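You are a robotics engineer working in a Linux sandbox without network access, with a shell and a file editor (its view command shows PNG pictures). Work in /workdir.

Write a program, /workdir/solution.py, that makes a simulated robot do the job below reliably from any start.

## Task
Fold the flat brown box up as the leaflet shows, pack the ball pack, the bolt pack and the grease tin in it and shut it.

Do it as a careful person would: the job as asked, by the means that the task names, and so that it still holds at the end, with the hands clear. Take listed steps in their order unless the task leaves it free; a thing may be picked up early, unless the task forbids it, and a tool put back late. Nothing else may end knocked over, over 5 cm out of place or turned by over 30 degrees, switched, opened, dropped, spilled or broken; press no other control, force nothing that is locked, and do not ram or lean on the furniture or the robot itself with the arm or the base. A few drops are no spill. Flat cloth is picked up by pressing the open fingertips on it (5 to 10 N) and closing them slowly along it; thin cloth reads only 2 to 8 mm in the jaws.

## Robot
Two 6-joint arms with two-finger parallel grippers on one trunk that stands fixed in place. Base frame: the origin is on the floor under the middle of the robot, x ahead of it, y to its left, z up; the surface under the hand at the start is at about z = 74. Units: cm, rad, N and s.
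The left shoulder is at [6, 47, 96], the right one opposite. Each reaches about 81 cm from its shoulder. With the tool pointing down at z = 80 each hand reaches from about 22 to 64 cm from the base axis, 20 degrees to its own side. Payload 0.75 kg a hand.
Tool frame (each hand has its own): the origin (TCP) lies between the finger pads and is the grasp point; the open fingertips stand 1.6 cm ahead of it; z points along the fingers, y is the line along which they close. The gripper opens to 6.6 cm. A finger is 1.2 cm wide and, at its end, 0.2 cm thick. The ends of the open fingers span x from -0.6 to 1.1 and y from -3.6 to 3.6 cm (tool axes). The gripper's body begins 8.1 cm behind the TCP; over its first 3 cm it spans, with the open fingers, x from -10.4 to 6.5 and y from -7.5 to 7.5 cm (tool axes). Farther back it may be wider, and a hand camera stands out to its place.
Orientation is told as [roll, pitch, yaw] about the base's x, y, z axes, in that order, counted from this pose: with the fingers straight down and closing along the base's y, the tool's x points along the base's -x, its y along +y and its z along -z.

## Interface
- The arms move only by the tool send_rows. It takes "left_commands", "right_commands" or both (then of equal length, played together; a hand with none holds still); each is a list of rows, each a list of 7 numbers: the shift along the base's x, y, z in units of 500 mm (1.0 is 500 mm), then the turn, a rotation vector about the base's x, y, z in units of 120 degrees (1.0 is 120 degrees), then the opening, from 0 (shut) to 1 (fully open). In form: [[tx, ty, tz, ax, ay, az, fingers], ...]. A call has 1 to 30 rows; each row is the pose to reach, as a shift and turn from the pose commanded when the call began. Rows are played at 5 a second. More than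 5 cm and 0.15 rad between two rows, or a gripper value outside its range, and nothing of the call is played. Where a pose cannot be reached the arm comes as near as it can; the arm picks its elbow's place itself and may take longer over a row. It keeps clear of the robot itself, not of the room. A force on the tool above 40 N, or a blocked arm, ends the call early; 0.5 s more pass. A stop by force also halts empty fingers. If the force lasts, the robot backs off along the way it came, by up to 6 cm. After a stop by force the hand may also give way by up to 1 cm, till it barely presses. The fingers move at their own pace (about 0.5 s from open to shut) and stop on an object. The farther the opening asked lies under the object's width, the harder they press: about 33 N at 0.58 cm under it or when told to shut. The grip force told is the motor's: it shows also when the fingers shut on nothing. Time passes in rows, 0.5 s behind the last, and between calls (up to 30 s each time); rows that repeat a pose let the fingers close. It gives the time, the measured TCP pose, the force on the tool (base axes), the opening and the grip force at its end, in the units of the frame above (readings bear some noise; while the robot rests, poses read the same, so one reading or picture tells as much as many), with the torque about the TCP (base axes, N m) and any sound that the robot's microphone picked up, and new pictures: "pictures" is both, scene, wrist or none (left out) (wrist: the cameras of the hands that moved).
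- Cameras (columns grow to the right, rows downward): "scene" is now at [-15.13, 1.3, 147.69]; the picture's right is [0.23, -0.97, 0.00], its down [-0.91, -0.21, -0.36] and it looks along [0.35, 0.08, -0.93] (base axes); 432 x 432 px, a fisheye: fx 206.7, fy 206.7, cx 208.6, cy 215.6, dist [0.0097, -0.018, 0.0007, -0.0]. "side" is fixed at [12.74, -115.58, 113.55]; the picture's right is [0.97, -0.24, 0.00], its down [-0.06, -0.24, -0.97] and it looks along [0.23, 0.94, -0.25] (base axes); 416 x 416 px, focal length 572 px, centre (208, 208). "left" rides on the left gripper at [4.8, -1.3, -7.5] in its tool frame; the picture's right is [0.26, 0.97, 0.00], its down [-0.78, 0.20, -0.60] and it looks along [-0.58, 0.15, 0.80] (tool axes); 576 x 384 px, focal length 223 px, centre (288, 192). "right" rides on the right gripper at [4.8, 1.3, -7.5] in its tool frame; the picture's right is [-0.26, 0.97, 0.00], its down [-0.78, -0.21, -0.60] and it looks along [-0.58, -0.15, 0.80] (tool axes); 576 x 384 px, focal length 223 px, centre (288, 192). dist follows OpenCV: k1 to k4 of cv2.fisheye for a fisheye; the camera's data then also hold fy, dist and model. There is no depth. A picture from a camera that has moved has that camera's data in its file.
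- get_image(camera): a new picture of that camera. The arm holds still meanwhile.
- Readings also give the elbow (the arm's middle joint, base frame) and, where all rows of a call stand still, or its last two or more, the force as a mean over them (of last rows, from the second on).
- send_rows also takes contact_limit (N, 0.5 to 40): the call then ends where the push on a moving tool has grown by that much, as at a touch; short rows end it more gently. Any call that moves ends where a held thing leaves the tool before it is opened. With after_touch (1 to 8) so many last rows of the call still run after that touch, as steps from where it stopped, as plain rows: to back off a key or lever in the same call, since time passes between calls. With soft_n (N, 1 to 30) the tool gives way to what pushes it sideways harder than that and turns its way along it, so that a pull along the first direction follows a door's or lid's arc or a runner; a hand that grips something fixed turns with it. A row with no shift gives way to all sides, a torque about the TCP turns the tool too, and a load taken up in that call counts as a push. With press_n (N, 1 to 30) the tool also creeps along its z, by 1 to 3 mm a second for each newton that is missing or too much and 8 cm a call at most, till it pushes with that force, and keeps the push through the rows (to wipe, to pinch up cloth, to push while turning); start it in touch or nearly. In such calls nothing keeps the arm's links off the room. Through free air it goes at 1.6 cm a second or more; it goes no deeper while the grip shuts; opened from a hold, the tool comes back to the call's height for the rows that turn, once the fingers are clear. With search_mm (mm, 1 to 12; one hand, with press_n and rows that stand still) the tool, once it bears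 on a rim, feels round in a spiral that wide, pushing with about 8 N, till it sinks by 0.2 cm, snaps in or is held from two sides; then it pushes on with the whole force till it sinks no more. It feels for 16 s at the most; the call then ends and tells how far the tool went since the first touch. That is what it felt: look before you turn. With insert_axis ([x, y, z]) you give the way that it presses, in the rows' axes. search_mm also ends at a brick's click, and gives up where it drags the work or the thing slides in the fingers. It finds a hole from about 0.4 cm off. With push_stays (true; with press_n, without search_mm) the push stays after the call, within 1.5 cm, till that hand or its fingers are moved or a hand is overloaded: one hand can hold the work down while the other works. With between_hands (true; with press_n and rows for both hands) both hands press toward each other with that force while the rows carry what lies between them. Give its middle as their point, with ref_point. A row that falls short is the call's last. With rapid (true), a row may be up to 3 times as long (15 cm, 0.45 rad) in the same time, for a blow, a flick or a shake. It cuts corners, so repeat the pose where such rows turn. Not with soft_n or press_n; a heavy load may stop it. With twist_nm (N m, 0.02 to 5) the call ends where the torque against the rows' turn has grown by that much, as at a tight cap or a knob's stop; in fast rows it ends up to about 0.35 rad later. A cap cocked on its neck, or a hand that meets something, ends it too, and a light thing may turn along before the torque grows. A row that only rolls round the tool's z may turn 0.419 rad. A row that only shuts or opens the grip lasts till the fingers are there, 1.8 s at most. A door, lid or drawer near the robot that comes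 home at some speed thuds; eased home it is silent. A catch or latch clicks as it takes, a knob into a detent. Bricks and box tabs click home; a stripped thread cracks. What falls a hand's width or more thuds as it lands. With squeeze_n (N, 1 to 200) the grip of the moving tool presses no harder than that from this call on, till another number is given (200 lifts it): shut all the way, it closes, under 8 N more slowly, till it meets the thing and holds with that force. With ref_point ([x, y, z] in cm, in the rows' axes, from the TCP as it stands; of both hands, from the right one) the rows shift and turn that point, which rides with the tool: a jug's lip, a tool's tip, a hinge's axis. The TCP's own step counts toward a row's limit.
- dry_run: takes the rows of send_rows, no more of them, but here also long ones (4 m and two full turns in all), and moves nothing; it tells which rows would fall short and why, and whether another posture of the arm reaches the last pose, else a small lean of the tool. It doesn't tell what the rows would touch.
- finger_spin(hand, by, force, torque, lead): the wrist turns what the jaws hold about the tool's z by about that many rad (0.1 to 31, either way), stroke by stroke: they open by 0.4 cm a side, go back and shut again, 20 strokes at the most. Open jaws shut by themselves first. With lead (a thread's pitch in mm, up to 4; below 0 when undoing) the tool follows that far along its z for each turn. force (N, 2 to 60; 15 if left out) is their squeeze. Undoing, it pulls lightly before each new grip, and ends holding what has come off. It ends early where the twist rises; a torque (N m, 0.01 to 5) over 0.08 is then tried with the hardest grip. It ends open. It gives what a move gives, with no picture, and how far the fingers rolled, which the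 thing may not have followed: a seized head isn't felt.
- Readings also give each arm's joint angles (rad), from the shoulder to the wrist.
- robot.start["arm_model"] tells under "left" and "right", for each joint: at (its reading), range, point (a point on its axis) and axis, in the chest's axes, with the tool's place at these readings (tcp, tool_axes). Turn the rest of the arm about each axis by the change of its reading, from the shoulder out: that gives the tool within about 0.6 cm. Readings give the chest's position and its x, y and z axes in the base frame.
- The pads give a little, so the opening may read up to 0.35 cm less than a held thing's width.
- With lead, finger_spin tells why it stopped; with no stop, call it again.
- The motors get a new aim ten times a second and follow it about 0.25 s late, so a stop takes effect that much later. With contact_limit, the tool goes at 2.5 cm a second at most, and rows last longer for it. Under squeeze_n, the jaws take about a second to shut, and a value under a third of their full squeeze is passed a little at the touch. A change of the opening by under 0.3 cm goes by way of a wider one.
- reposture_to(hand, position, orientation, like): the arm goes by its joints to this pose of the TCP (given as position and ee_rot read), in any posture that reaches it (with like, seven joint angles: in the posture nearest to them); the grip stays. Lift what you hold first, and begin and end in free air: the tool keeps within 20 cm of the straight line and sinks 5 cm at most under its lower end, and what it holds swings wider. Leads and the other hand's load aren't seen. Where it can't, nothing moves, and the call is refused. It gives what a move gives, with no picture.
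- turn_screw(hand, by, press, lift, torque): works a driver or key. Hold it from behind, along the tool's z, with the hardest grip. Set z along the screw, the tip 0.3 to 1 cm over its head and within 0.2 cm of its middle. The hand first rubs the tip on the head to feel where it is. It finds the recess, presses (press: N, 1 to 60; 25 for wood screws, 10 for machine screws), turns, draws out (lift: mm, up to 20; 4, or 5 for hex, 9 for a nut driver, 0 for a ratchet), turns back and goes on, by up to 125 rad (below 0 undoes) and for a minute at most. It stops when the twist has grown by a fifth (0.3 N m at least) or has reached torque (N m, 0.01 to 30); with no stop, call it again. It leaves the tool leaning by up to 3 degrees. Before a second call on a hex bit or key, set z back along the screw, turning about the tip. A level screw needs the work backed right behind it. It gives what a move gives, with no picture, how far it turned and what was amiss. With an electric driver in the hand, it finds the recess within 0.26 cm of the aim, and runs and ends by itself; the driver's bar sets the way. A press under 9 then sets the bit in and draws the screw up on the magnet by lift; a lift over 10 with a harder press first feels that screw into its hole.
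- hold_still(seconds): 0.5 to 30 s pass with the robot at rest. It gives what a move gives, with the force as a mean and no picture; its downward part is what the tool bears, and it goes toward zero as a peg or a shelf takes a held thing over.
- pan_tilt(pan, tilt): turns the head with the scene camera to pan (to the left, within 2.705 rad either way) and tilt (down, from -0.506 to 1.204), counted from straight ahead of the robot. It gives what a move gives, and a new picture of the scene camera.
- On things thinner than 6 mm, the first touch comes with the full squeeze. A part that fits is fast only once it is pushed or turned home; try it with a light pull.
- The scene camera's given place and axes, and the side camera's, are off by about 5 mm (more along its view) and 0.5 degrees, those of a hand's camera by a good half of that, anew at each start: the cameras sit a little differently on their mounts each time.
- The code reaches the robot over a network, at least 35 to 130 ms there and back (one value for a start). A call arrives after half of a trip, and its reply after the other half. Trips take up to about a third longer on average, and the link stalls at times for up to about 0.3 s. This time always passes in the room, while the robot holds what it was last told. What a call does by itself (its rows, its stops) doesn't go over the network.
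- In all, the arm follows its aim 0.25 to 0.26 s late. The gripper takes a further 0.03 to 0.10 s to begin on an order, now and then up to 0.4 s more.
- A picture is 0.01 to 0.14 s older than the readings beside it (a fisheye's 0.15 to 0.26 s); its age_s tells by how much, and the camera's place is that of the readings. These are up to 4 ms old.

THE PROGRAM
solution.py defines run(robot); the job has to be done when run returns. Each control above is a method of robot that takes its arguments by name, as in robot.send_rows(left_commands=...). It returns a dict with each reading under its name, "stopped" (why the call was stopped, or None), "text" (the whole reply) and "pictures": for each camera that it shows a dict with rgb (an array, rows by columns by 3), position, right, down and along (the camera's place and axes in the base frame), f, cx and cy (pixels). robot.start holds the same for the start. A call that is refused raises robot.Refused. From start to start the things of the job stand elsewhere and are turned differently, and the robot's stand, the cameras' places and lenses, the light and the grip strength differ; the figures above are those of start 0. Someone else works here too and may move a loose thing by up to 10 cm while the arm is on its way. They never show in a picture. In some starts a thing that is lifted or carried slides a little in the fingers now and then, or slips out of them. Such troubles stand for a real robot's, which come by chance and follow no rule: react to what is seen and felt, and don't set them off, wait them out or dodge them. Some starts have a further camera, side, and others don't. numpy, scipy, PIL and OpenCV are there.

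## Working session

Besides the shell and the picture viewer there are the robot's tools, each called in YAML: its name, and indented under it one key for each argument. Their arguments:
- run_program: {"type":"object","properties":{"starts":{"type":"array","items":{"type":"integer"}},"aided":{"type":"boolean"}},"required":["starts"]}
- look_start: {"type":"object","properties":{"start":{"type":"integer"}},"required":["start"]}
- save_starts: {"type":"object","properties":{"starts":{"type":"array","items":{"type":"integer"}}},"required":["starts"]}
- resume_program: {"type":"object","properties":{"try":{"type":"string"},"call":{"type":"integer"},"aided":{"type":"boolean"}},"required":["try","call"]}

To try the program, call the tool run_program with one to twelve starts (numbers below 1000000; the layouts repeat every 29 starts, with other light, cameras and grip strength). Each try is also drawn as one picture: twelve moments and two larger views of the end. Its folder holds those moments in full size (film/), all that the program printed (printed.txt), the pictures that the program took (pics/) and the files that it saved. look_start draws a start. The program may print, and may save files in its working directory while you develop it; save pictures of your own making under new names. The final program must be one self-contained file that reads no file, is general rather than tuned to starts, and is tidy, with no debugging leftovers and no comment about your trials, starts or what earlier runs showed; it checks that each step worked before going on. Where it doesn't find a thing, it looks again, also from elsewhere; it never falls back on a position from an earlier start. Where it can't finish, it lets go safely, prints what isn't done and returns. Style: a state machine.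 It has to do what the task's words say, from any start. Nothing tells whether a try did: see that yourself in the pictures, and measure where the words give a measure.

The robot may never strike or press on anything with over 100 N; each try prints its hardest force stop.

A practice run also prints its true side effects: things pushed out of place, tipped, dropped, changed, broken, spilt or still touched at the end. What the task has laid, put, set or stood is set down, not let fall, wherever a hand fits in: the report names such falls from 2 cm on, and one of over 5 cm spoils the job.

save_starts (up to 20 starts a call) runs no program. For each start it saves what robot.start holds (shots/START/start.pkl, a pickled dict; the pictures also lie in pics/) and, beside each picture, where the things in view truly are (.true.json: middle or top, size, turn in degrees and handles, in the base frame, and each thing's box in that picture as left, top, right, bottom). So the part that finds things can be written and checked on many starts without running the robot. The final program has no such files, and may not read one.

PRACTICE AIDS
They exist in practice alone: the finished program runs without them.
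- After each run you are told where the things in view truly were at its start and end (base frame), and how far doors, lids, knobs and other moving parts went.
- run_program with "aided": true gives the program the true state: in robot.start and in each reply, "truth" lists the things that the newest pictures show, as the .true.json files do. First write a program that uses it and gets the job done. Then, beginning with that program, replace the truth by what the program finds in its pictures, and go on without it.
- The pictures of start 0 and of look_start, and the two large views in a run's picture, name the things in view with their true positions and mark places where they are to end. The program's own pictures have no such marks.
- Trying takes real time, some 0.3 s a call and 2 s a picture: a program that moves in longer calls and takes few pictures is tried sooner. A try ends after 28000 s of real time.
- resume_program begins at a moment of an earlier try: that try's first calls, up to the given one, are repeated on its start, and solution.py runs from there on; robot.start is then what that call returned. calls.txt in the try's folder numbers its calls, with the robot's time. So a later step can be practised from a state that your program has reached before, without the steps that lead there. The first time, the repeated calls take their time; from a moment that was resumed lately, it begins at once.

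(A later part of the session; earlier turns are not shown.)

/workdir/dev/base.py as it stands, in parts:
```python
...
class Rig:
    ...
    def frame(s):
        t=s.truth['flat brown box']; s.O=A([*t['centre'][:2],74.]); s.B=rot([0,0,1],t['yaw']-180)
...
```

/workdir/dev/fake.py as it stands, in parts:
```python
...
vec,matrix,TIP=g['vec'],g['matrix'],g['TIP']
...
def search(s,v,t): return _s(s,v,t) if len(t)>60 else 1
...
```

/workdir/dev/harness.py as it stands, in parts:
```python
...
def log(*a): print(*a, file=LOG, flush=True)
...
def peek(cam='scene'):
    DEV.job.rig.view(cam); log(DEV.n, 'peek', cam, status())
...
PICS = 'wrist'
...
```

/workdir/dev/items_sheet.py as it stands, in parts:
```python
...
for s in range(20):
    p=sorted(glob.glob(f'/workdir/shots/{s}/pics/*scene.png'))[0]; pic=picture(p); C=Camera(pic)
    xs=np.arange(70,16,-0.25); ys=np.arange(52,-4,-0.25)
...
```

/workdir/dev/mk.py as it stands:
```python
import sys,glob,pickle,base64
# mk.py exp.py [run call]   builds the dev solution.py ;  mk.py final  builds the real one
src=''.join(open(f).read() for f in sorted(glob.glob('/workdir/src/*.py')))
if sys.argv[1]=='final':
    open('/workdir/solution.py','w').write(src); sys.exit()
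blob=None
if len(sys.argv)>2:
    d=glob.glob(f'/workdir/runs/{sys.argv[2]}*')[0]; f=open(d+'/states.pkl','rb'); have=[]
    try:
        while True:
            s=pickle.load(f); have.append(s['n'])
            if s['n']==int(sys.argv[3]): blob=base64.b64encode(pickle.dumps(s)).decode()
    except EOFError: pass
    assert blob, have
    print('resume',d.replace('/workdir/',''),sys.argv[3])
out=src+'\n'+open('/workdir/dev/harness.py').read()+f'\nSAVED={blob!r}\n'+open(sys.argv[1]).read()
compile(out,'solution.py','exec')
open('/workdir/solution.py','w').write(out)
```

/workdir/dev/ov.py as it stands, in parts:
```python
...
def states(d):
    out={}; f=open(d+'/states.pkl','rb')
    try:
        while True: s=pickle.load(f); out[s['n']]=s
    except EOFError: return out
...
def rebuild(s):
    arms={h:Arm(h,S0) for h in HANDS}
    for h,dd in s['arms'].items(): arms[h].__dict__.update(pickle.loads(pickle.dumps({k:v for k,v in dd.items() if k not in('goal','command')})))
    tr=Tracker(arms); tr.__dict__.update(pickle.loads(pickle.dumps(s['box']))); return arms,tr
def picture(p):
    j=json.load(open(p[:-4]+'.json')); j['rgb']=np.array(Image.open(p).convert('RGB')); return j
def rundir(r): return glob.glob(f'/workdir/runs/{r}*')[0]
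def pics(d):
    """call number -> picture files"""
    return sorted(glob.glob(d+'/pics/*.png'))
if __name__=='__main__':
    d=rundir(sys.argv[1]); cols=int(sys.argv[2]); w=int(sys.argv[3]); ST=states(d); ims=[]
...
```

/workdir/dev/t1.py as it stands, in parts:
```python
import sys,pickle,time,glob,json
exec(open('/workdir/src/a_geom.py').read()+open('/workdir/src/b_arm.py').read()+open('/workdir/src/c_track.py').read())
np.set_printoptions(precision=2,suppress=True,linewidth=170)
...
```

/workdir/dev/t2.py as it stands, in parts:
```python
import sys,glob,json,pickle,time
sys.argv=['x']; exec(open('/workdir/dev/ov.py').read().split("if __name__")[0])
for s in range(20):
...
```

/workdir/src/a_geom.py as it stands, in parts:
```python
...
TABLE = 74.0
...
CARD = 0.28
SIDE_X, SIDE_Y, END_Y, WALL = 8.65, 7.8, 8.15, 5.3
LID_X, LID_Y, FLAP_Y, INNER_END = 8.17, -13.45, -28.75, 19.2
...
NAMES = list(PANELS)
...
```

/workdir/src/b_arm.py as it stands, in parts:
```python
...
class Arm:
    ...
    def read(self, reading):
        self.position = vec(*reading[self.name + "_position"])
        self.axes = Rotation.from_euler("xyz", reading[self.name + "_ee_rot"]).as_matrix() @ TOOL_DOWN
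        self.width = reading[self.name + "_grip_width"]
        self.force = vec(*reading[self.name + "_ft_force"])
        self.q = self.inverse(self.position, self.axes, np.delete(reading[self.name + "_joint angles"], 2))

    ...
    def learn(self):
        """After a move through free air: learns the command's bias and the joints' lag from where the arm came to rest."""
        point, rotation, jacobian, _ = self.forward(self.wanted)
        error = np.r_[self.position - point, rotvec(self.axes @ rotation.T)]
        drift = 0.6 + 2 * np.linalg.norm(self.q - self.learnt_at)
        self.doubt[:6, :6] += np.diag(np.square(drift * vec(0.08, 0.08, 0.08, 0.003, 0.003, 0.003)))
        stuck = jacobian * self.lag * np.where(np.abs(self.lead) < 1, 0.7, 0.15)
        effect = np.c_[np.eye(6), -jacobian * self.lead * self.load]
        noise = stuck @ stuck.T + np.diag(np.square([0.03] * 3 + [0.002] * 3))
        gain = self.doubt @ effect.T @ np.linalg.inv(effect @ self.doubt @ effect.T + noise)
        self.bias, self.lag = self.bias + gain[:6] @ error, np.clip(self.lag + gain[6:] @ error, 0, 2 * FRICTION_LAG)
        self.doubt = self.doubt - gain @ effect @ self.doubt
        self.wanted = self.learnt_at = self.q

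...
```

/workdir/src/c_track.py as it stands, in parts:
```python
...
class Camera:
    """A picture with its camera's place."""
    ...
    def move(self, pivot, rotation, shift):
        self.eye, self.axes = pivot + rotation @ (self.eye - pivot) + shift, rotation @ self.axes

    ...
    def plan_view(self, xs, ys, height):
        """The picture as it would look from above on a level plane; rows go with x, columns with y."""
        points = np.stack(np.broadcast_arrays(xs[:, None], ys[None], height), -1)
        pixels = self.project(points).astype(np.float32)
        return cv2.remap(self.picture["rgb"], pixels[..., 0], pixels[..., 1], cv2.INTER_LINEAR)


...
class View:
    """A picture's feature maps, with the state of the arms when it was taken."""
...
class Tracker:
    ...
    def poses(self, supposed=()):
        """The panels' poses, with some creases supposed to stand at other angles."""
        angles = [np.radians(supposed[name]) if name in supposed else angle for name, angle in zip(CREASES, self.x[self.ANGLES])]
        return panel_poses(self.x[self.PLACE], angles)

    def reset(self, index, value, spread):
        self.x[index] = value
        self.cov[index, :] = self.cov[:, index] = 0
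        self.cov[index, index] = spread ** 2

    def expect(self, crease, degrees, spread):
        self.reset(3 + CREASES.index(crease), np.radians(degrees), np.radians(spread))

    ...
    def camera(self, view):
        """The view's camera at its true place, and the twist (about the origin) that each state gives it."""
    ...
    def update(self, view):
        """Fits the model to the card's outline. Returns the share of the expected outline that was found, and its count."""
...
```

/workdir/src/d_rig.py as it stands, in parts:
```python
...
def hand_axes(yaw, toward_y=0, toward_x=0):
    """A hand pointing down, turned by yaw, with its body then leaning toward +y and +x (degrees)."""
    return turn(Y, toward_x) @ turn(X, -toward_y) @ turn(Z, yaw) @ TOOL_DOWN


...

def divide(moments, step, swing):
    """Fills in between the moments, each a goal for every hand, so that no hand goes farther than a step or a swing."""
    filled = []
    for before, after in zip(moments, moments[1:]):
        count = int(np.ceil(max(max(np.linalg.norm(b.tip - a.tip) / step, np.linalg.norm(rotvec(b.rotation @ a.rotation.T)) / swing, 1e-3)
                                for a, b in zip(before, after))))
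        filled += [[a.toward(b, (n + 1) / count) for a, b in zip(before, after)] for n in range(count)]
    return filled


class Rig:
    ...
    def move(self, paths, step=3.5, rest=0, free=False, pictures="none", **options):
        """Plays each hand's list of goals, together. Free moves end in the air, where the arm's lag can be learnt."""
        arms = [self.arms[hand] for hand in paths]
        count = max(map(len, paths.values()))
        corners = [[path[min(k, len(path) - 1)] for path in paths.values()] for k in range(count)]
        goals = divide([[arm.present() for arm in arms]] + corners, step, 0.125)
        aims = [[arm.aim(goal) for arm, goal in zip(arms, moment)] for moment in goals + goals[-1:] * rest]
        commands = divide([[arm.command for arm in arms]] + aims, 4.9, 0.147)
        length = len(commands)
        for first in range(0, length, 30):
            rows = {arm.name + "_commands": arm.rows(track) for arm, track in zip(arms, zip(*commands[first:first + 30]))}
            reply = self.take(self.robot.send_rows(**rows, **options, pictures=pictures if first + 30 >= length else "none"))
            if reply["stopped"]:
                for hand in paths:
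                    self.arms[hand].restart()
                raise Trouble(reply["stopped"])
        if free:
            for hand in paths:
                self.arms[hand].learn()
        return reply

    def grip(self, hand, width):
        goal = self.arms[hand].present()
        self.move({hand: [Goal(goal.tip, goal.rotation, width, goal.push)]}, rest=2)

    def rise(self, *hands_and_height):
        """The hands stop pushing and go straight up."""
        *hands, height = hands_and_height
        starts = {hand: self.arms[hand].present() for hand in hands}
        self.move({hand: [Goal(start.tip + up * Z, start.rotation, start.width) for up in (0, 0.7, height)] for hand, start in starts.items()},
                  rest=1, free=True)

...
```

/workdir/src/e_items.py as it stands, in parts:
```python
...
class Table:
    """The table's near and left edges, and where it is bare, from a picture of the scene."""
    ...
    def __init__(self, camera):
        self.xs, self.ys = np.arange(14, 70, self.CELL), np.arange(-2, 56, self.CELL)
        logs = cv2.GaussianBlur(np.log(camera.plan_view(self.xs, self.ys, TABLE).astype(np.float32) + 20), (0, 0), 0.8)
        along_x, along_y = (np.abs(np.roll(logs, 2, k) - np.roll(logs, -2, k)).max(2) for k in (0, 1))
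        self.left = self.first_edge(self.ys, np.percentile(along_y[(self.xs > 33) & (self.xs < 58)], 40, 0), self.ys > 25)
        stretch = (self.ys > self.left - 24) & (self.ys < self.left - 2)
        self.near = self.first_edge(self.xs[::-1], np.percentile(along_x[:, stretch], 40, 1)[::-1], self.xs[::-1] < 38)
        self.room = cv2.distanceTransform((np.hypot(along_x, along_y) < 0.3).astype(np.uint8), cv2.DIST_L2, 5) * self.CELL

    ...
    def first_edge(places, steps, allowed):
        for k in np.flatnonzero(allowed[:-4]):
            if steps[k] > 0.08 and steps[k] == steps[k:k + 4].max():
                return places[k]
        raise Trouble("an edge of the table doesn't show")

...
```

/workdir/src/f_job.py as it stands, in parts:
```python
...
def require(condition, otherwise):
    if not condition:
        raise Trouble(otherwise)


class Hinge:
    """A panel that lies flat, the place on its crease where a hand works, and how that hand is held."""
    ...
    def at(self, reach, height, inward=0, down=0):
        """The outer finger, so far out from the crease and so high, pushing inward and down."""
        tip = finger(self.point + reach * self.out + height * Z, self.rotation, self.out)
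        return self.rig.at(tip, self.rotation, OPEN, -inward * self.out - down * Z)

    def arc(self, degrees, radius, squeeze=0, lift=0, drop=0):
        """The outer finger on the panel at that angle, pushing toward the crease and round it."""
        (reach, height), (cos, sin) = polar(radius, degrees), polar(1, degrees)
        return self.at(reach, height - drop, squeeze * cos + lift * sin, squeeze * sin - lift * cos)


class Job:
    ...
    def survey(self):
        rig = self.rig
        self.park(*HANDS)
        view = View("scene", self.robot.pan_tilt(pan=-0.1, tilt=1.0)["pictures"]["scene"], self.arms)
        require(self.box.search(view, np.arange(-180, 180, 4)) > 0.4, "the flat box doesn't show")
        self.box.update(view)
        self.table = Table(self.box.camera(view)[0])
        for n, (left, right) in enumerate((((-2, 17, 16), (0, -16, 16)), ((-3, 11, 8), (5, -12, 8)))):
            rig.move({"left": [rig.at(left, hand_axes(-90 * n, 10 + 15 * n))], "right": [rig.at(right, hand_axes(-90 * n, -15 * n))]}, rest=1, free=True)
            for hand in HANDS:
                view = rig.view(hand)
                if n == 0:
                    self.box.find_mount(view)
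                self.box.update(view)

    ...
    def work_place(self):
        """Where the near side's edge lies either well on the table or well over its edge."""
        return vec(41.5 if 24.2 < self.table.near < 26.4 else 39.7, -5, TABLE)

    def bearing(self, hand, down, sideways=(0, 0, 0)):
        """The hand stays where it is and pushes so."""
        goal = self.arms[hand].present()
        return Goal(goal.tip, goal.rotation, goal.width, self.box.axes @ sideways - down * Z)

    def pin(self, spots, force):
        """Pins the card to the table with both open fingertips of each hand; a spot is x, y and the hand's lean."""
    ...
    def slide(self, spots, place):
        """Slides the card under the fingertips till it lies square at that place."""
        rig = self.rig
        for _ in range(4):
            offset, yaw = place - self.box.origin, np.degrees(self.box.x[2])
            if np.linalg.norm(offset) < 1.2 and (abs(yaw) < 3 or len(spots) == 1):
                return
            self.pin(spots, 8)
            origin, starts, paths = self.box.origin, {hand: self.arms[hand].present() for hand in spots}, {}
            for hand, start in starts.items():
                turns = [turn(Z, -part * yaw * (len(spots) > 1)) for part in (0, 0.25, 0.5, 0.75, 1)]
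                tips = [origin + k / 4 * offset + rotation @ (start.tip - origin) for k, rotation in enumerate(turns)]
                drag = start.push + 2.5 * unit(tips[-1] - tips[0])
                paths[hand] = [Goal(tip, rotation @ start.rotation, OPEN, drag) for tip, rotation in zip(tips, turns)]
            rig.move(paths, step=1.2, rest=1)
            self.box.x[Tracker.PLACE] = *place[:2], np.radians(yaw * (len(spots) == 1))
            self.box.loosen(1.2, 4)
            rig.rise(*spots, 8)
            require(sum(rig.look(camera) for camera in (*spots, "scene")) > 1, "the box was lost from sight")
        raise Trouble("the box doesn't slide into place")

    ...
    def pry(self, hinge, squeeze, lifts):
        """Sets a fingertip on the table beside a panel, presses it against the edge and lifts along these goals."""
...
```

View /workdir/v/o.png

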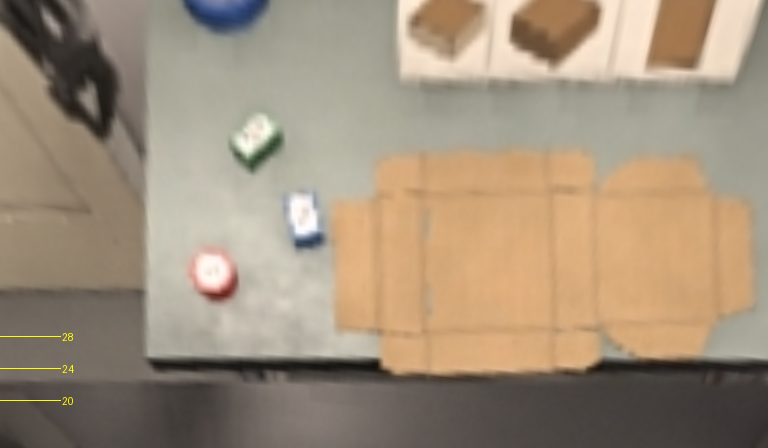

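```bash
cd /workdir; python3 - <<'E'
s=open('src/e_items.py').read()
s=s.replace('''        logs = cv2.GaussianBlur(np.log(camera.plan_view(self.xs, self.ys, TABLE).astype(np.float32) + 20), (0, 0), 0.8)
        along_x, along_y = (np.abs(np.roll(logs, 2, k) - np.roll(logs, -2, k)).max(2) for k in (0, 1))
''','''        plan = cv2.GaussianBlur(camera.plan_view(self.xs, self.ys, TABLE).astype(np.float32), (0, 0), 0.8)
        plan /= np.median(plan[(self.xs > 33) & (self.xs < 58)][:, (self.ys > 18) & (self.ys < 32)])
        along_x, along_y = (np.abs(np.roll(plan, 2, k) - np.roll(plan, -2, k)).max(2) for k in (0, 1))
''').replace("steps[k] > 0.08","steps[k] > 0.07").replace("np.hypot(along_x, along_y) < 0.3","np.hypot(along_x, along_y) < 0.25")
open('src/e_items.py','w').write(s)
import sys; sys.argv=['x']; exec(open('/workdir/dev/ov.py').read().split("if __name__")[0])
for r in ('021_start10','021_start2'):
    d=rundir(r); ST=states(d); p=[p for p in pics(d) if p.endswith('scene.png')][1]; pic=picture(p); arms,tr=rebuild(ST[2]); t=Table(tr.camera(View('scene',pic,arms))[0]); print(r,t.near,t.left)
for n in (90,91,93,94,96,98,100,102):
    a=ST[n]['arms']['right']; print(n,np.round(np.degrees(a['q'])),np.round(np.degrees(a['q']-a['wanted']),1),np.round(a['bias'][:3],2),np.round(a['lead'],1))
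print([ (s,round(t.near,1),round(t.left,1)) for s in range(20) for t in [Table(Camera(picture(glob.glob(f'/workdir/shots/{s}/pics/*scene.png')[0])))]])
E
ls runs/021_start2/pics/*.png | xargs -n1 basename | awk -F_ '$1>105 && $1<135' | tr '\n' ' '
```

```text
021_start10 24.40000000000001 33.19999999999999
021_start2 25.60000000000001 44.39999999999999
90 [ 50.  22. 101.  -7.  52.  65.] [0. 0. 0. 0. 0. 0.] [-0.04  0.12 -0.14] [ 1. -1. -1.  1.  1. -1.]
91 [ 32.  58.  40.   6.  91. -59.] [0. 0. 0. 0. 0. 0.] [0.22 0.18 0.85] [ 1.  -1.   1.  -0.3 -1.  -1. ]
93 [ 32.  61.  43.   6.  86. -60.] [0. 0. 0. 0. 0. 0.] [-0.01  0.18  0.23] [ 1.  1.  1.  1. -1. -1.]
94 [ 32.  61.  44.   6.  86. -60.] [-0.   0.1  0.2 -0.2 -0.1 -0. ] [-0.01  0.18  0.23] [ 1.  1.  1.  1. -1. -1.]
96 [39. 58. 47.  3. 79. 92.] [ 0.3  0.5 -0.3 -0.   0.7 -1.1] [-0.01  0.18  0.23] [ 1.  1. -1. -1.  1.  1.]
98 [36. 56. 52.  6. 82. 24.] [ 0.4  0.8 -0.  -0.2  0.2  0. ] [-0.01  0.18  0.23] [-1.  1. -1.  1.  1. -1.]
100 [35. 55. 43.  6. 91. 24.] [0. 0. 0. 0. 0. 0.] [ 0.   -0.04 -0.21] [-1. -1. -1. -1.  1.  1.]
102 [ 25.  20. 105.  13.  52. 107.] [ 0.3  0.1  0.1  0.2 -0.1 -0.4] [ 0.   -0.04 -0.21] [-1. -1.  1. -1. -1.  1.]
[(0, np.float64(24.8), np.float64(38.0)), (1, np.float64(26.4), np.float64(38.8)), (2, np.float64(24.8), np.float64(44.4)), (3, np.float64(24.8), np.float64(43.2)), (4, np.float64(22.4), np.float64(34.4)), (5, np.float64(22.0), np.float64(34.0)), (6, np.float64(23.2), np.float64(39.2)), (7, np.float64(30.8), np.float64(39.6)), (8, np.float64(22.0), np.float64(34.8)), (9, np.float64(22.0), np.float64(48.4)), (10, np.float64(26.0), np.float64(34.0)), (11, np.float64(25.6), np.float64(39.6)), (12, np.float64(26.0), np.float64(40.0)), (13, np.float64(30.4), np.float64(44.0)), (14, np.float64(23.6),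 np.float64(34.4)), (15, np.float64(21.6), np.float64(34.4)), (16, np.float64(22.4), np.float64(34.4)), (17, np.float64(29.6), np.float64(42.4)), (18, np.float64(30.0), np.float64(43.2)), (19, np.float64(22.8), np.float64(34.0))]
110_right.png 112_right.png 117_right.png 121_right.png 126_left.png 127_right.png 132_left.png 133_right.png 134_scene.png 
```

```bash
cd /workdir; python3 - <<'E'
s=open('src/d_rig.py').read()
s=s.replace('''def divide(moments, step, swing):
    """Fills in between the moments, each a goal for every hand, so that no hand goes farther than a step or a swing."""
''','''def divide(moments, step, swing, settle=False):
    """Fills in between the moments, each a goal for every hand, so that no hand goes farther than a step or a swing."""
''').replace('''for n in range(count)]
    return filled''','''for n in range(count)]
        if settle and count > 2:
            filled.append(after)
    return filled''').replace("+ corners, step, 0.125)","+ corners, step, 0.125, free)")
open('src/d_rig.py','w').write(s)
s=open('src/b_arm.py').read()
s=s.replace('''        gain = self.doubt @ effect.T @ np.linalg.inv(effect @ self.doubt @ effect.T + noise)
''','''        spread = effect @ self.doubt @ effect.T + noise
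        gain = self.doubt @ effect.T @ np.linalg.inv(spread) / max(error @ np.linalg.solve(spread, error) / 12, 1)
''')
open('src/b_arm.py','w').write(s)
s=open('src/c_track.py').read()
s=s.replace('''    def reset(self, index''','''    def point(self, panel, flat, supposed=()):
        """Where a point of the flat blank is, in the box's frame."""
        rotations, shifts = self.poses(supposed)
        return (rotations[NAMES.index(panel)] @ flat + shifts[NAMES.index(panel)] - self.origin) @ self.axes

    def reset(self, index''')
open('src/c_track.py','w').write(s)
s=open('src/f_job.py').read()
s=s.replace('''        view = View("scene", self.robot.pan_tilt(pan=-0.1, tilt=1.0)["pictures"]["scene"], self.arms)
        require(self.box.search(view, np.arange(-180, 180, 4)) > 0.4, "the flat box doesn't show")
        self.box.update(view)
        self.table = Table(self.box.camera(view)[0])
''','''        scene = View("scene", self.robot.pan_tilt(pan=-0.1, tilt=1.0)["pictures"]["scene"], self.arms)
        require(self.box.search(scene, np.arange(-180, 180, 4)) > 0.4, "the flat box doesn't show")
        self.box.update(scene)
''').replace('''                self.box.update(view)

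    def find_items''','''                self.box.update(view)
        self.table = Table(self.box.camera(scene)[0])

    def find_items''')
s=s.replace("return vec(41.5 if 24.2 < self.table.near < 26.4 else 39.7, -5, TABLE)","return vec(39.7 if self.table.near > 27.2 else max(39.7, self.table.near + 15.8), -5.5, TABLE)")
s=s.replace("if np.linalg.norm(offset) < 1.2 and","if abs(offset[0]) < 0.7 and abs(offset[1]) < 1.3 and")
s+='''
    def roll_front(self):
        rig, box = self.rig, self.box
        hinge = Hinge(rig, "left", (0, 13.8), Y, INNER_END - 13.8, hand_axes(0, 10))
        edge = hinge.width
        rig.move({"left": [rig.at((0, 14, 10), hinge.rotation), hinge.at(edge + 0.8, 8)]})
        self.pin({"right": (0, -3.3, -10)}, 22)
        self.pry(hinge, 12, [hinge.arc(degrees, edge, 12, 1 + degrees / 10) for degrees in (4, 10, 18, 27, 35)])
        rig.move({"left": [hinge.arc(33, edge, 4, 2), hinge.at(edge + 0.8, 3.5)], "right": [self.bearing("right", 22)]}, step=0.8, pictures=PICS)
        box.expect("wall top", 4, 2)
        box.expect("inner wall", 4, 2)
        self.pry(hinge, 7, [hinge.arc(degrees, edge, squeeze, 2, 0.7) for degrees, squeeze in ((14, 7), (28, 6), (43, 4), (58, 2))])
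        rig.move({"left": [hinge.at(0.8, 5.6, 2), hinge.at(-1, 6.6, 2)], "right": [self.bearing("right", 22)]}, step=1, rest=1, pictures=PICS)
        rig.move({"left": [hinge.at(2.5, 5), hinge.at(5.5, 4), hinge.at(5.5, 9)]}, step=1.5, rest=1, free=True, pictures=PICS)

    def roll2(self):
        rig, box = self.rig, self.box

        def chain(front, over):
            return {"front wall": front, "wall top": over / 2, "inner wall": over / 2}

        def upper(front, over):
            return box.point("inner wall", vec(0, 17.5, -CARD / 2), chain(front, over))

        def lower(front, height):
            return box.point("front wall", vec(0, END_Y + height, -CARD / 2), chain(front, 0))

        def leaning(tip, lean, width, push=0):
            rotation = hand_axes(0, lean)
            return rig.at(tip + rotation[:, 1] * width / 2, rotation, width, -push * Y)

        def spanning(high, low, closer=0):
            lean = np.degrees(np.arctan2(high[2] - low[2], low[1] - high[1]))
            return rig.at((high + low) / 2, hand_axes(0, lean), max(np.linalg.norm(high - low) - closer, 0))

        rig.move({"left": [leaning(vec(0, 20, 9), 45, 0), leaning(vec(0, 20, 3.2), 45, 0), leaning(vec(0, 18.6, 3.1), 45, 0)]}, step=2, rest=1, free=True, pictures=PICS)
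        rig.move({"left": [leaning(vec(0, 17.2, 3.3), 45, 0), leaning(vec(0, 15.05, 6), 48, 0, 1), leaning(upper(48, 45), 55, 2.5, 2)]}, step=1, rest=1, pictures=PICS)
        rig.move({"left": [leaning(upper(60, 62), 60, 4.8, 2), spanning(upper(75, 75), lower(75, 3.2))]}, step=1, rest=1, pictures=PICS)
        rig.move({"left": [spanning(upper(90, 90), lower(90, 3)), spanning(upper(90, 112), lower(90, 2.7))]}, step=1, rest=1, pictures=PICS)
        eased = self.bearing("right", 0)
        rig.move({"right": [eased, rig.at((0, -3.3, 7.5), hand_axes(-90, -10)), rig.at((0, -14, 10), hand_axes(-90, -10))]}, free=True, pictures=PICS)
        rig.move({"left": [spanning(upper(90, 135), lower(90, 2.4)), spanning(upper(90, 160), lower(90, 2.1))]}, step=1, rest=1, pictures=PICS)
        rig.move({"left": [rig.at((0, 7.8, 2), hand_axes(0), width) for width in (1, 0)]}, step=1, rest=3, pictures=PICS)
        rig.grip("left", 2.5)
        rig.move({"left": [rig.at((0, 7.8, 10), hand_axes(0), 2.5)]}, rest=1, free=True, pictures=PICS)
'''
open('src/f_job.py','w').write(s)
E
cat > dev/e13.py <<'E'
def experiment(j):
    g=j.rig
    g.rise('right',9)
    j.roll_front(); j.roll2(); peek('scene')
E
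python3 dev/mk.py dev/e13.py 021_start2 135; python3 dev/fake.py 2
```

```text
resume runs/021_start2 135
END 159 t=46 est[38.1 0.4] -0.2 T[38.1 0.1 74.2] 0 FS=81/80 NS=81/80 FFE=78/81 NFE=78/79 FBE=81/79 NBE=78/80 WT=4/0 IW=4/0
```

```bash
cd /workdir && wc -l src/*.py dev/*.py
```

```text
   142 src/a_geom.py
   141 src/b_arm.py
   312 src/c_track.py
    94 src/d_rig.py
    81 src/e_items.py
   295 src/f_job.py
    96 dev/base.py
    32 dev/box.py
    34 dev/clear.py
    21 dev/e1.py
    13 dev/e10.py
    15 dev/e11.py
    13 dev/e12.py
     4 dev/e13.py
    14 dev/e2.py
    16 dev/e3.py
    16 dev/e4.py
    20 dev/e5.py
    16 dev/e6.py
    25 dev/e7.py
    18 dev/e8.py
    19 dev/e9.py
    72 dev/fake.py
    60 dev/flatfit.py
   114 dev/harness.py
    36 dev/hid.py
    10 dev/items_sheet.py
    29 dev/kin.py
    17 dev/lagfit.py
    18 dev/mk.py
    42 dev/ov.py
    13 dev/t1.py
    13 dev/t2.py
  1861 total
```

```bash
cd /workdir && cat src/a_geom.py src/b_arm.py
```

```text
import cv2
import numpy as np
from scipy.ndimage import map_coordinates
from scipy.spatial.transform import Rotation

TABLE = 74.0
HANDS = ("left", "right")
X, Y, Z = np.eye(3)


# ---------------------------------------------------------------- geometry (cm)

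def vec(*values):
    return np.array(values, float)


def unit(v):
    return v / np.maximum(np.linalg.norm(v, axis=-1, keepdims=True), 1e-9)


def spin(axis, angle):
    """Rotation matrix about a unit axis, in radians."""
    x, y, z = axis
    k = np.array([[0, -z, y], [z, 0, -x], [-y, x, 0]], float)
    return np.eye(3) + np.sin(angle) * k + (1 - np.cos(angle)) * k @ k


def turn(axis, degrees):
    return spin(axis, np.radians(degrees))


def rotvec(matrix):
    return Rotation.from_matrix(matrix).as_rotvec()


def matrix(vector):
    return Rotation.from_rotvec(vector).as_matrix()


def polar(radius, degrees):
    return radius * np.cos(np.radians(degrees)), radius * np.sin(np.radians(degrees))


# ---------------------------------------------------------------- the blank
# Box frame: origin on the table under the middle of the box floor, y toward the
# front wall, x toward the far side wall. Outlines run anticlockwise on the flat blank.

CARD = 0.28
SIDE_X, SIDE_Y, END_Y, WALL = 8.65, 7.8, 8.15, 5.3
LID_X, LID_Y, FLAP_Y, INNER_END = 8.17, -13.45, -28.75, 19.2


def mirror_x(outline):
    return [(-x, y) for x, y in reversed(outline)]


def mirror_y(outline):
    return [(x, -y) for x, y in reversed(outline)]


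def symmetric(half):
    return half + mirror_x(half)


SIDE = [(SIDE_X, -SIDE_Y), (13.95, -SIDE_Y), (13.95, SIDE_Y), (SIDE_X, SIDE_Y)]
EAR = [(8.95, SIDE_Y), (13.75, SIDE_Y), (13.75, 11.9), (12.75, 13.75), (8.95, 13.75)]
WING = [(LID_X, -27.8), (12.45, -26.3), (12.45, -19.2), (11.6, -16.9), (10.35, -15.2), (9.2, -14.25), (LID_X, -14.0)]
PANELS = {  # name: parent, a point on the crease, the crease's axis, outline
    "floor": (None, (0, 0), X, symmetric([(SIDE_X, -END_Y), (SIDE_X, END_Y)])),
    "far side": ("floor", (SIDE_X, 0), -Y, SIDE),
    "near side": ("floor", (-SIDE_X, 0), Y, mirror_x(SIDE)),
    "far front ear": ("far side", (0, SIDE_Y), X, EAR),
    "near front ear": ("near side", (0, SIDE_Y), X, mirror_x(EAR)),
    "far back ear": ("far side", (0, -SIDE_Y), -X, mirror_y(EAR)),
    "near back ear": ("near side", (0, -SIDE_Y), -X, mirror_x(mirror_y(EAR))),
    "front wall": ("floor", (0, END_Y), X, symmetric([(SIDE_X, END_Y), (SIDE_X, 13.45)])),
    "wall top": ("front wall", (0, 13.45), X, symmetric([(8.3, 13.45), (8.3, 14.15)])),
    "inner wall": ("wall top", (0, 14.15), X, symmetric([(8.22, 14.15), (8.22, INNER_END)])),
    "back wall": ("floor", (0, -END_Y), -X, symmetric([(SIDE_X, LID_Y), (SIDE_X, -END_Y)])),
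    "lid": ("back wall", (0, LID_Y), -X, symmetric([(LID_X, FLAP_Y), (LID_X, LID_Y)])),
    "far wing": ("lid", (LID_X, 0), -Y, WING),
    "near wing": ("lid", (-LID_X, 0), Y, mirror_x(WING)),
    "flap": ("lid", (0, FLAP_Y), -X, symmetric([(6.5, -33.05), (7.6, FLAP_Y)])),
}
NAMES = list(PANELS)
CREASES = NAMES[1:]
END_NAMES = {1: "far", -1: "near"}
OUTLINES = [np.array([(x, y, 0) for x, y in PANELS[name][3]], float) for name in NAMES]


def carries(crease, panel):
    """Whether the panel moves when that crease is folded."""
    return panel is not None and (panel == crease or carries(crease, PANELS[panel][0]))


def edge_samples(spacing=0.5):
    """Points along all panel edges: the point, its outward normal and its panel's number."""
    found = []
    for number, outline in enumerate(OUTLINES):
        for a, b in zip(outline, np.roll(outline, -1, 0)):
            count = int(np.linalg.norm(b - a) / spacing)
            found += [(a + (b - a) * (k + 0.5) / count, np.cross(unit(b - a), Z), number) for k in range(count)]
    return [np.array(column) for column in zip(*found)]


def face_samples(spacing=0.6):
    """Points spread over all panels: the point and its panel's number."""
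    found = [(vec(x, y, 0), number) for number, outline in enumerate(OUTLINES)
             for x in np.arange(*np.sort(outline[:, 0])[[0, -1]], spacing) for y in np.arange(*np.sort(outline[:, 1])[[0, -1]], spacing)
             if cv2.pointPolygonTest(outline[:, :2].astype(np.float32), (float(x), float(y)), True) > 0.4]
    return [np.array(column) for column in zip(*found)]


EDGE_POINTS, EDGE_NORMALS, EDGE_PANELS = edge_samples()
FACE_POINTS, FACE_PANELS = face_samples()
CARRIES = np.array([[carries(crease, panel) for crease in CREASES] for panel in NAMES])


def panel_poses(place, angles):
    """Rotations and shifts that take the flat panels to the base frame."""
    rotations, shifts = [spin(Z, place[2])], [vec(place[0], place[1], TABLE + CARD / 2)]
    for name, angle in zip(CREASES, angles):
        parent, point, axis, _ = PANELS[name]
        k, fold, point = NAMES.index(parent), spin(axis, angle), vec(*point, 0)
        rotations.append(rotations[k] @ fold)
        shifts.append(shifts[k] + rotations[k] @ (point - fold @ point))
    return np.array(rotations), np.array(shifts)


def first_card(poses, eye, targets):
    """How far each ray from the eye goes till it meets card; 1 is the way to its target."""
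    nearest = np.full(len(targets), np.inf)
    for rotation, shift, outline in zip(*poses, OUTLINES):
        start, rays = (eye - shift) @ rotation, (targets - eye) @ rotation
        way = -start[2] / np.where(np.abs(rays[:, 2]) < 1e-9, 1e-9, rays[:, 2])
        offset = (start + way[:, None] * rays)[:, None] - outline
        sides = np.roll(outline, -1, 0) - outline
        inside = (sides[:, 0] * offset[..., 1] >= sides[:, 1] * offset[..., 0]).all(1)
        nearest = np.where(inside & (way > 0), np.minimum(nearest, way), nearest)
    return nearest


# ---------------------------------------------------------------- the arms

UPPER_ARM, FOREARM, HAND = vec(6, 0, 30), vec(0, 0, 30), vec(0, 0, 20)
TOOL_DOWN = np.diag([-1.0, 1.0, -1.0])
TIP = vec(0.38, 0, 1.55)  # between the fingertips, tool frame
OPEN = 6.6
FRICTION_LAG = vec(0.0053, 0.0115, 0.007, 0.002, 0.0013, 0.004)  # rad; the shoulder's goes with its load
SAG = vec(0, 0.0054, 0.001, 0, 0.004, 0)  # rad per N m of the hand's weight
STIFFNESS = vec(80, 250, 200, 25, 120, 25)  # N m per rad


class Goal:
    """Where a hand's fingertips are to be, how wide, and the force they are to exert."""

    def __init__(self, tip, rotation, width, push=(0, 0, 0)):
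        self.tip, self.rotation, self.width, self.push = vec(*tip), rotation, width, vec(*push)

    def toward(self, other, part):
        rotation = matrix(part * rotvec(other.rotation @ self.rotation.T)) @ self.rotation
        return Goal(self.tip + part * (other.tip - self.tip), rotation,
                    self.width + part * (other.width - self.width), self.push + part * (other.push - self.push))


class Arm:
    """Turns goals into rows, making up for the joints' offsets, friction, sag and softness."""

    def __init__(self, name, reading):
        self.name = name
        self.side = 1 if name == "left" else -1
        self.offsets, self.stretch = np.zeros(6), np.zeros(3)
        self.lag, self.load = FRICTION_LAG, np.ones(6)
        self.doubt = np.diag(np.square(np.r_[np.zeros(6), 0.2 * FRICTION_LAG]))
        self.read(reading)
        self.goal = Goal(*self.true_tip(), min(self.width, OPEN))
        self.restart()

    def forward(self, q):
        """TCP, tool axes, Jacobian and joint places."""
        roll = -self.side * Z
        point, rotation, axes, points = vec(6, 47 * self.side, 96), np.eye(3), [], []
        for axis, angle, link in zip((roll, Y, Y, roll, Y, roll), q, (0 * Z, UPPER_ARM, FOREARM, 0 * Z, 0 * Z, HAND)):
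            axes.append(rotation @ axis)
            points.append(point)
            rotation = rotation @ spin(axis, angle)
            point = point + rotation @ link
        axes, points = np.array(axes), np.array(points)
        return point, rotation, np.vstack([np.cross(axes, point - points).T, axes.T]), points

    def inverse(self, point, rotation, q):
        scale = vec(1, 1, 1, 20, 20, 20)
        for _ in range(25):
            at, axes, jacobian, _ = self.forward(q)
            error = scale * np.r_[point - at, rotvec(rotation @ axes.T)]
            if np.linalg.norm(error) < 0.003:
                break
            jacobian = scale[:, None] * jacobian
            step = np.linalg.solve(jacobian.T @ jacobian + 0.5 * np.eye(6), jacobian.T @ error)
            q = q + step * min(1, 0.3 / max(np.abs(step).max(), 1e-9))
            q[2] = max(q[2], 0.3)
        return q

    def read(self, reading):
        self.position = vec(*reading[self.name + "_position"])
        self.axes = Rotation.from_euler("xyz", reading[self.name + "_ee_rot"]).as_matrix() @ TOOL_DOWN
        self.width = reading[self.name + "_grip_width"]
        self.force = vec(*reading[self.name + "_ft_force"])
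        self.q = self.inverse(self.position, self.axes, np.delete(reading[self.name + "_joint angles"], 2))

    def restart(self):
        """Takes the command to be what holds the arm where it stands."""
        self.command = Goal(*self.forward(self.q - self.give(self.q, 0 * Z)[0])[:2], self.goal.width)
        self.goal = Goal(*self.true_tip(), self.goal.width)
        self.wanted = self.learnt_at = self.q
        self.lead, self.bias = np.zeros(6), np.zeros(6)
        self.doubt[:6, :6] += np.diag(np.square([0.5] * 3 + [0.015] * 3))

    def true_tip(self, q=None):
        point, rotation = self.forward((self.q if q is None else q) + self.offsets)[:2]
        return point + rotation @ (self.stretch + TIP), rotation

    def reach(self, tip, rotation):
        """How far the wrist would be from the shoulder."""
        return np.linalg.norm(tip - rotation @ (TIP + HAND) - vec(6, 47 * self.side, 96))

    def present(self):
        """The last goal, as it stands with what is now known of the arm."""
        return Goal(*self.true_tip(self.wanted), self.goal.width, self.goal.push)

    def give(self, q, push):
        """How far the joints sink under the hand's weight, and yield to a push of the fingertips."""
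        _, rotation, jacobian, _ = self.forward(q)

        def torque(lever, force):
            return jacobian.T @ np.r_[force, np.cross(rotation @ lever, force)] / 100

        return SAG * torque(-12 * Z, -9 * Z), -torque(TIP, push) / STIFFNESS

    def aim(self, goal):
        """The command that takes the arm on to this goal."""
        true = self.inverse(goal.tip - goal.rotation @ (self.stretch + TIP), goal.rotation, self.wanted + self.offsets)
        q = true - self.offsets
        self.lead = np.clip(self.lead + 6 * (q - self.wanted) / FRICTION_LAG, -1, 1)
        self.wanted, self.goal = q, goal
        point, rotation, jacobian, _ = self.forward(q)
        sag, strain = self.give(q, goal.push)
        self.load[1] = max(abs(sag[1] + 0.6 * strain[1]) / 0.022, 0.25)
        twist = jacobian @ (self.lead * self.load * self.lag - sag - strain) - self.bias
        return Goal(point + twist[:3], matrix(twist[3:]) @ rotation, goal.width)

    def rows(self, commands):
        origin, self.command = self.command, commands[-1]
        return [[float(v) for v in (*(c.tip - origin.tip) / 50, *rotvec(c.rotation @ origin.rotation.T) / np.radians(120),
                                    np.clip(c.width / OPEN, 0, 1))] for c in commands]

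    def learn(self):
        """After a move through free air: learns the command's bias and the joints' lag from where the arm came to rest."""
        point, rotation, jacobian, _ = self.forward(self.wanted)
        error = np.r_[self.position - point, rotvec(self.axes @ rotation.T)]
        drift = 0.6 + 2 * np.linalg.norm(self.q - self.learnt_at)
        self.doubt[:6, :6] += np.diag(np.square(drift * vec(0.08, 0.08, 0.08, 0.003, 0.003, 0.003)))
        stuck = jacobian * self.lag * np.where(np.abs(self.lead) < 1, 0.7, 0.15)
        effect = np.c_[np.eye(6), -jacobian * self.lead * self.load]
        noise = stuck @ stuck.T + np.diag(np.square([0.03] * 3 + [0.002] * 3))
        spread = effect @ self.doubt @ effect.T + noise
        gain = self.doubt @ effect.T @ np.linalg.inv(spread) / max(error @ np.linalg.solve(spread, error) / 12, 1)
        self.bias, self.lag = self.bias + gain[:6] @ error, np.clip(self.lag + gain[6:] @ error, 0, 2 * FRICTION_LAG)
        self.doubt = self.doubt - gain @ effect @ self.doubt
        self.wanted = self.learnt_at = self.q

    def spheres(self):
        """Balls that cover the arm, as rows of x, y, z and radius."""
        point, rotation, _, joints = self.forward(self.q + self.offsets)
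        chain = [(joints[1], joints[2], 5.0), (joints[2], joints[4], 4.5), (joints[4], point - 10 * rotation[:, 2], 4.5)]
        balls = [(*(a + (b - a) * t), radius) for a, b, radius in chain for t in np.linspace(0, 1, 8)]
        half = self.width / 2
        parts = [(0, y, -8.5, 3.2) for y in (-6, -3, 0, 3, 6)] + [(-8.5, 0, -12, 3.8), (-5, 0, -13, 2.5), (5, 0, -8, 2.5)]
        parts += [(0.2, s * (half + out), z, radius) for s in (-1, 1)
                  for out, z, radius in ((0.2, 0.8, 1.1), (0.6, -0.8, 1.7), (1.1, -2.6, 2.4), (1.5, -4.8, 3.2))]
        return np.array(balls + [(*(point + rotation @ (self.stretch + part[:3])), part[3]) for part in np.array(parts)])
```

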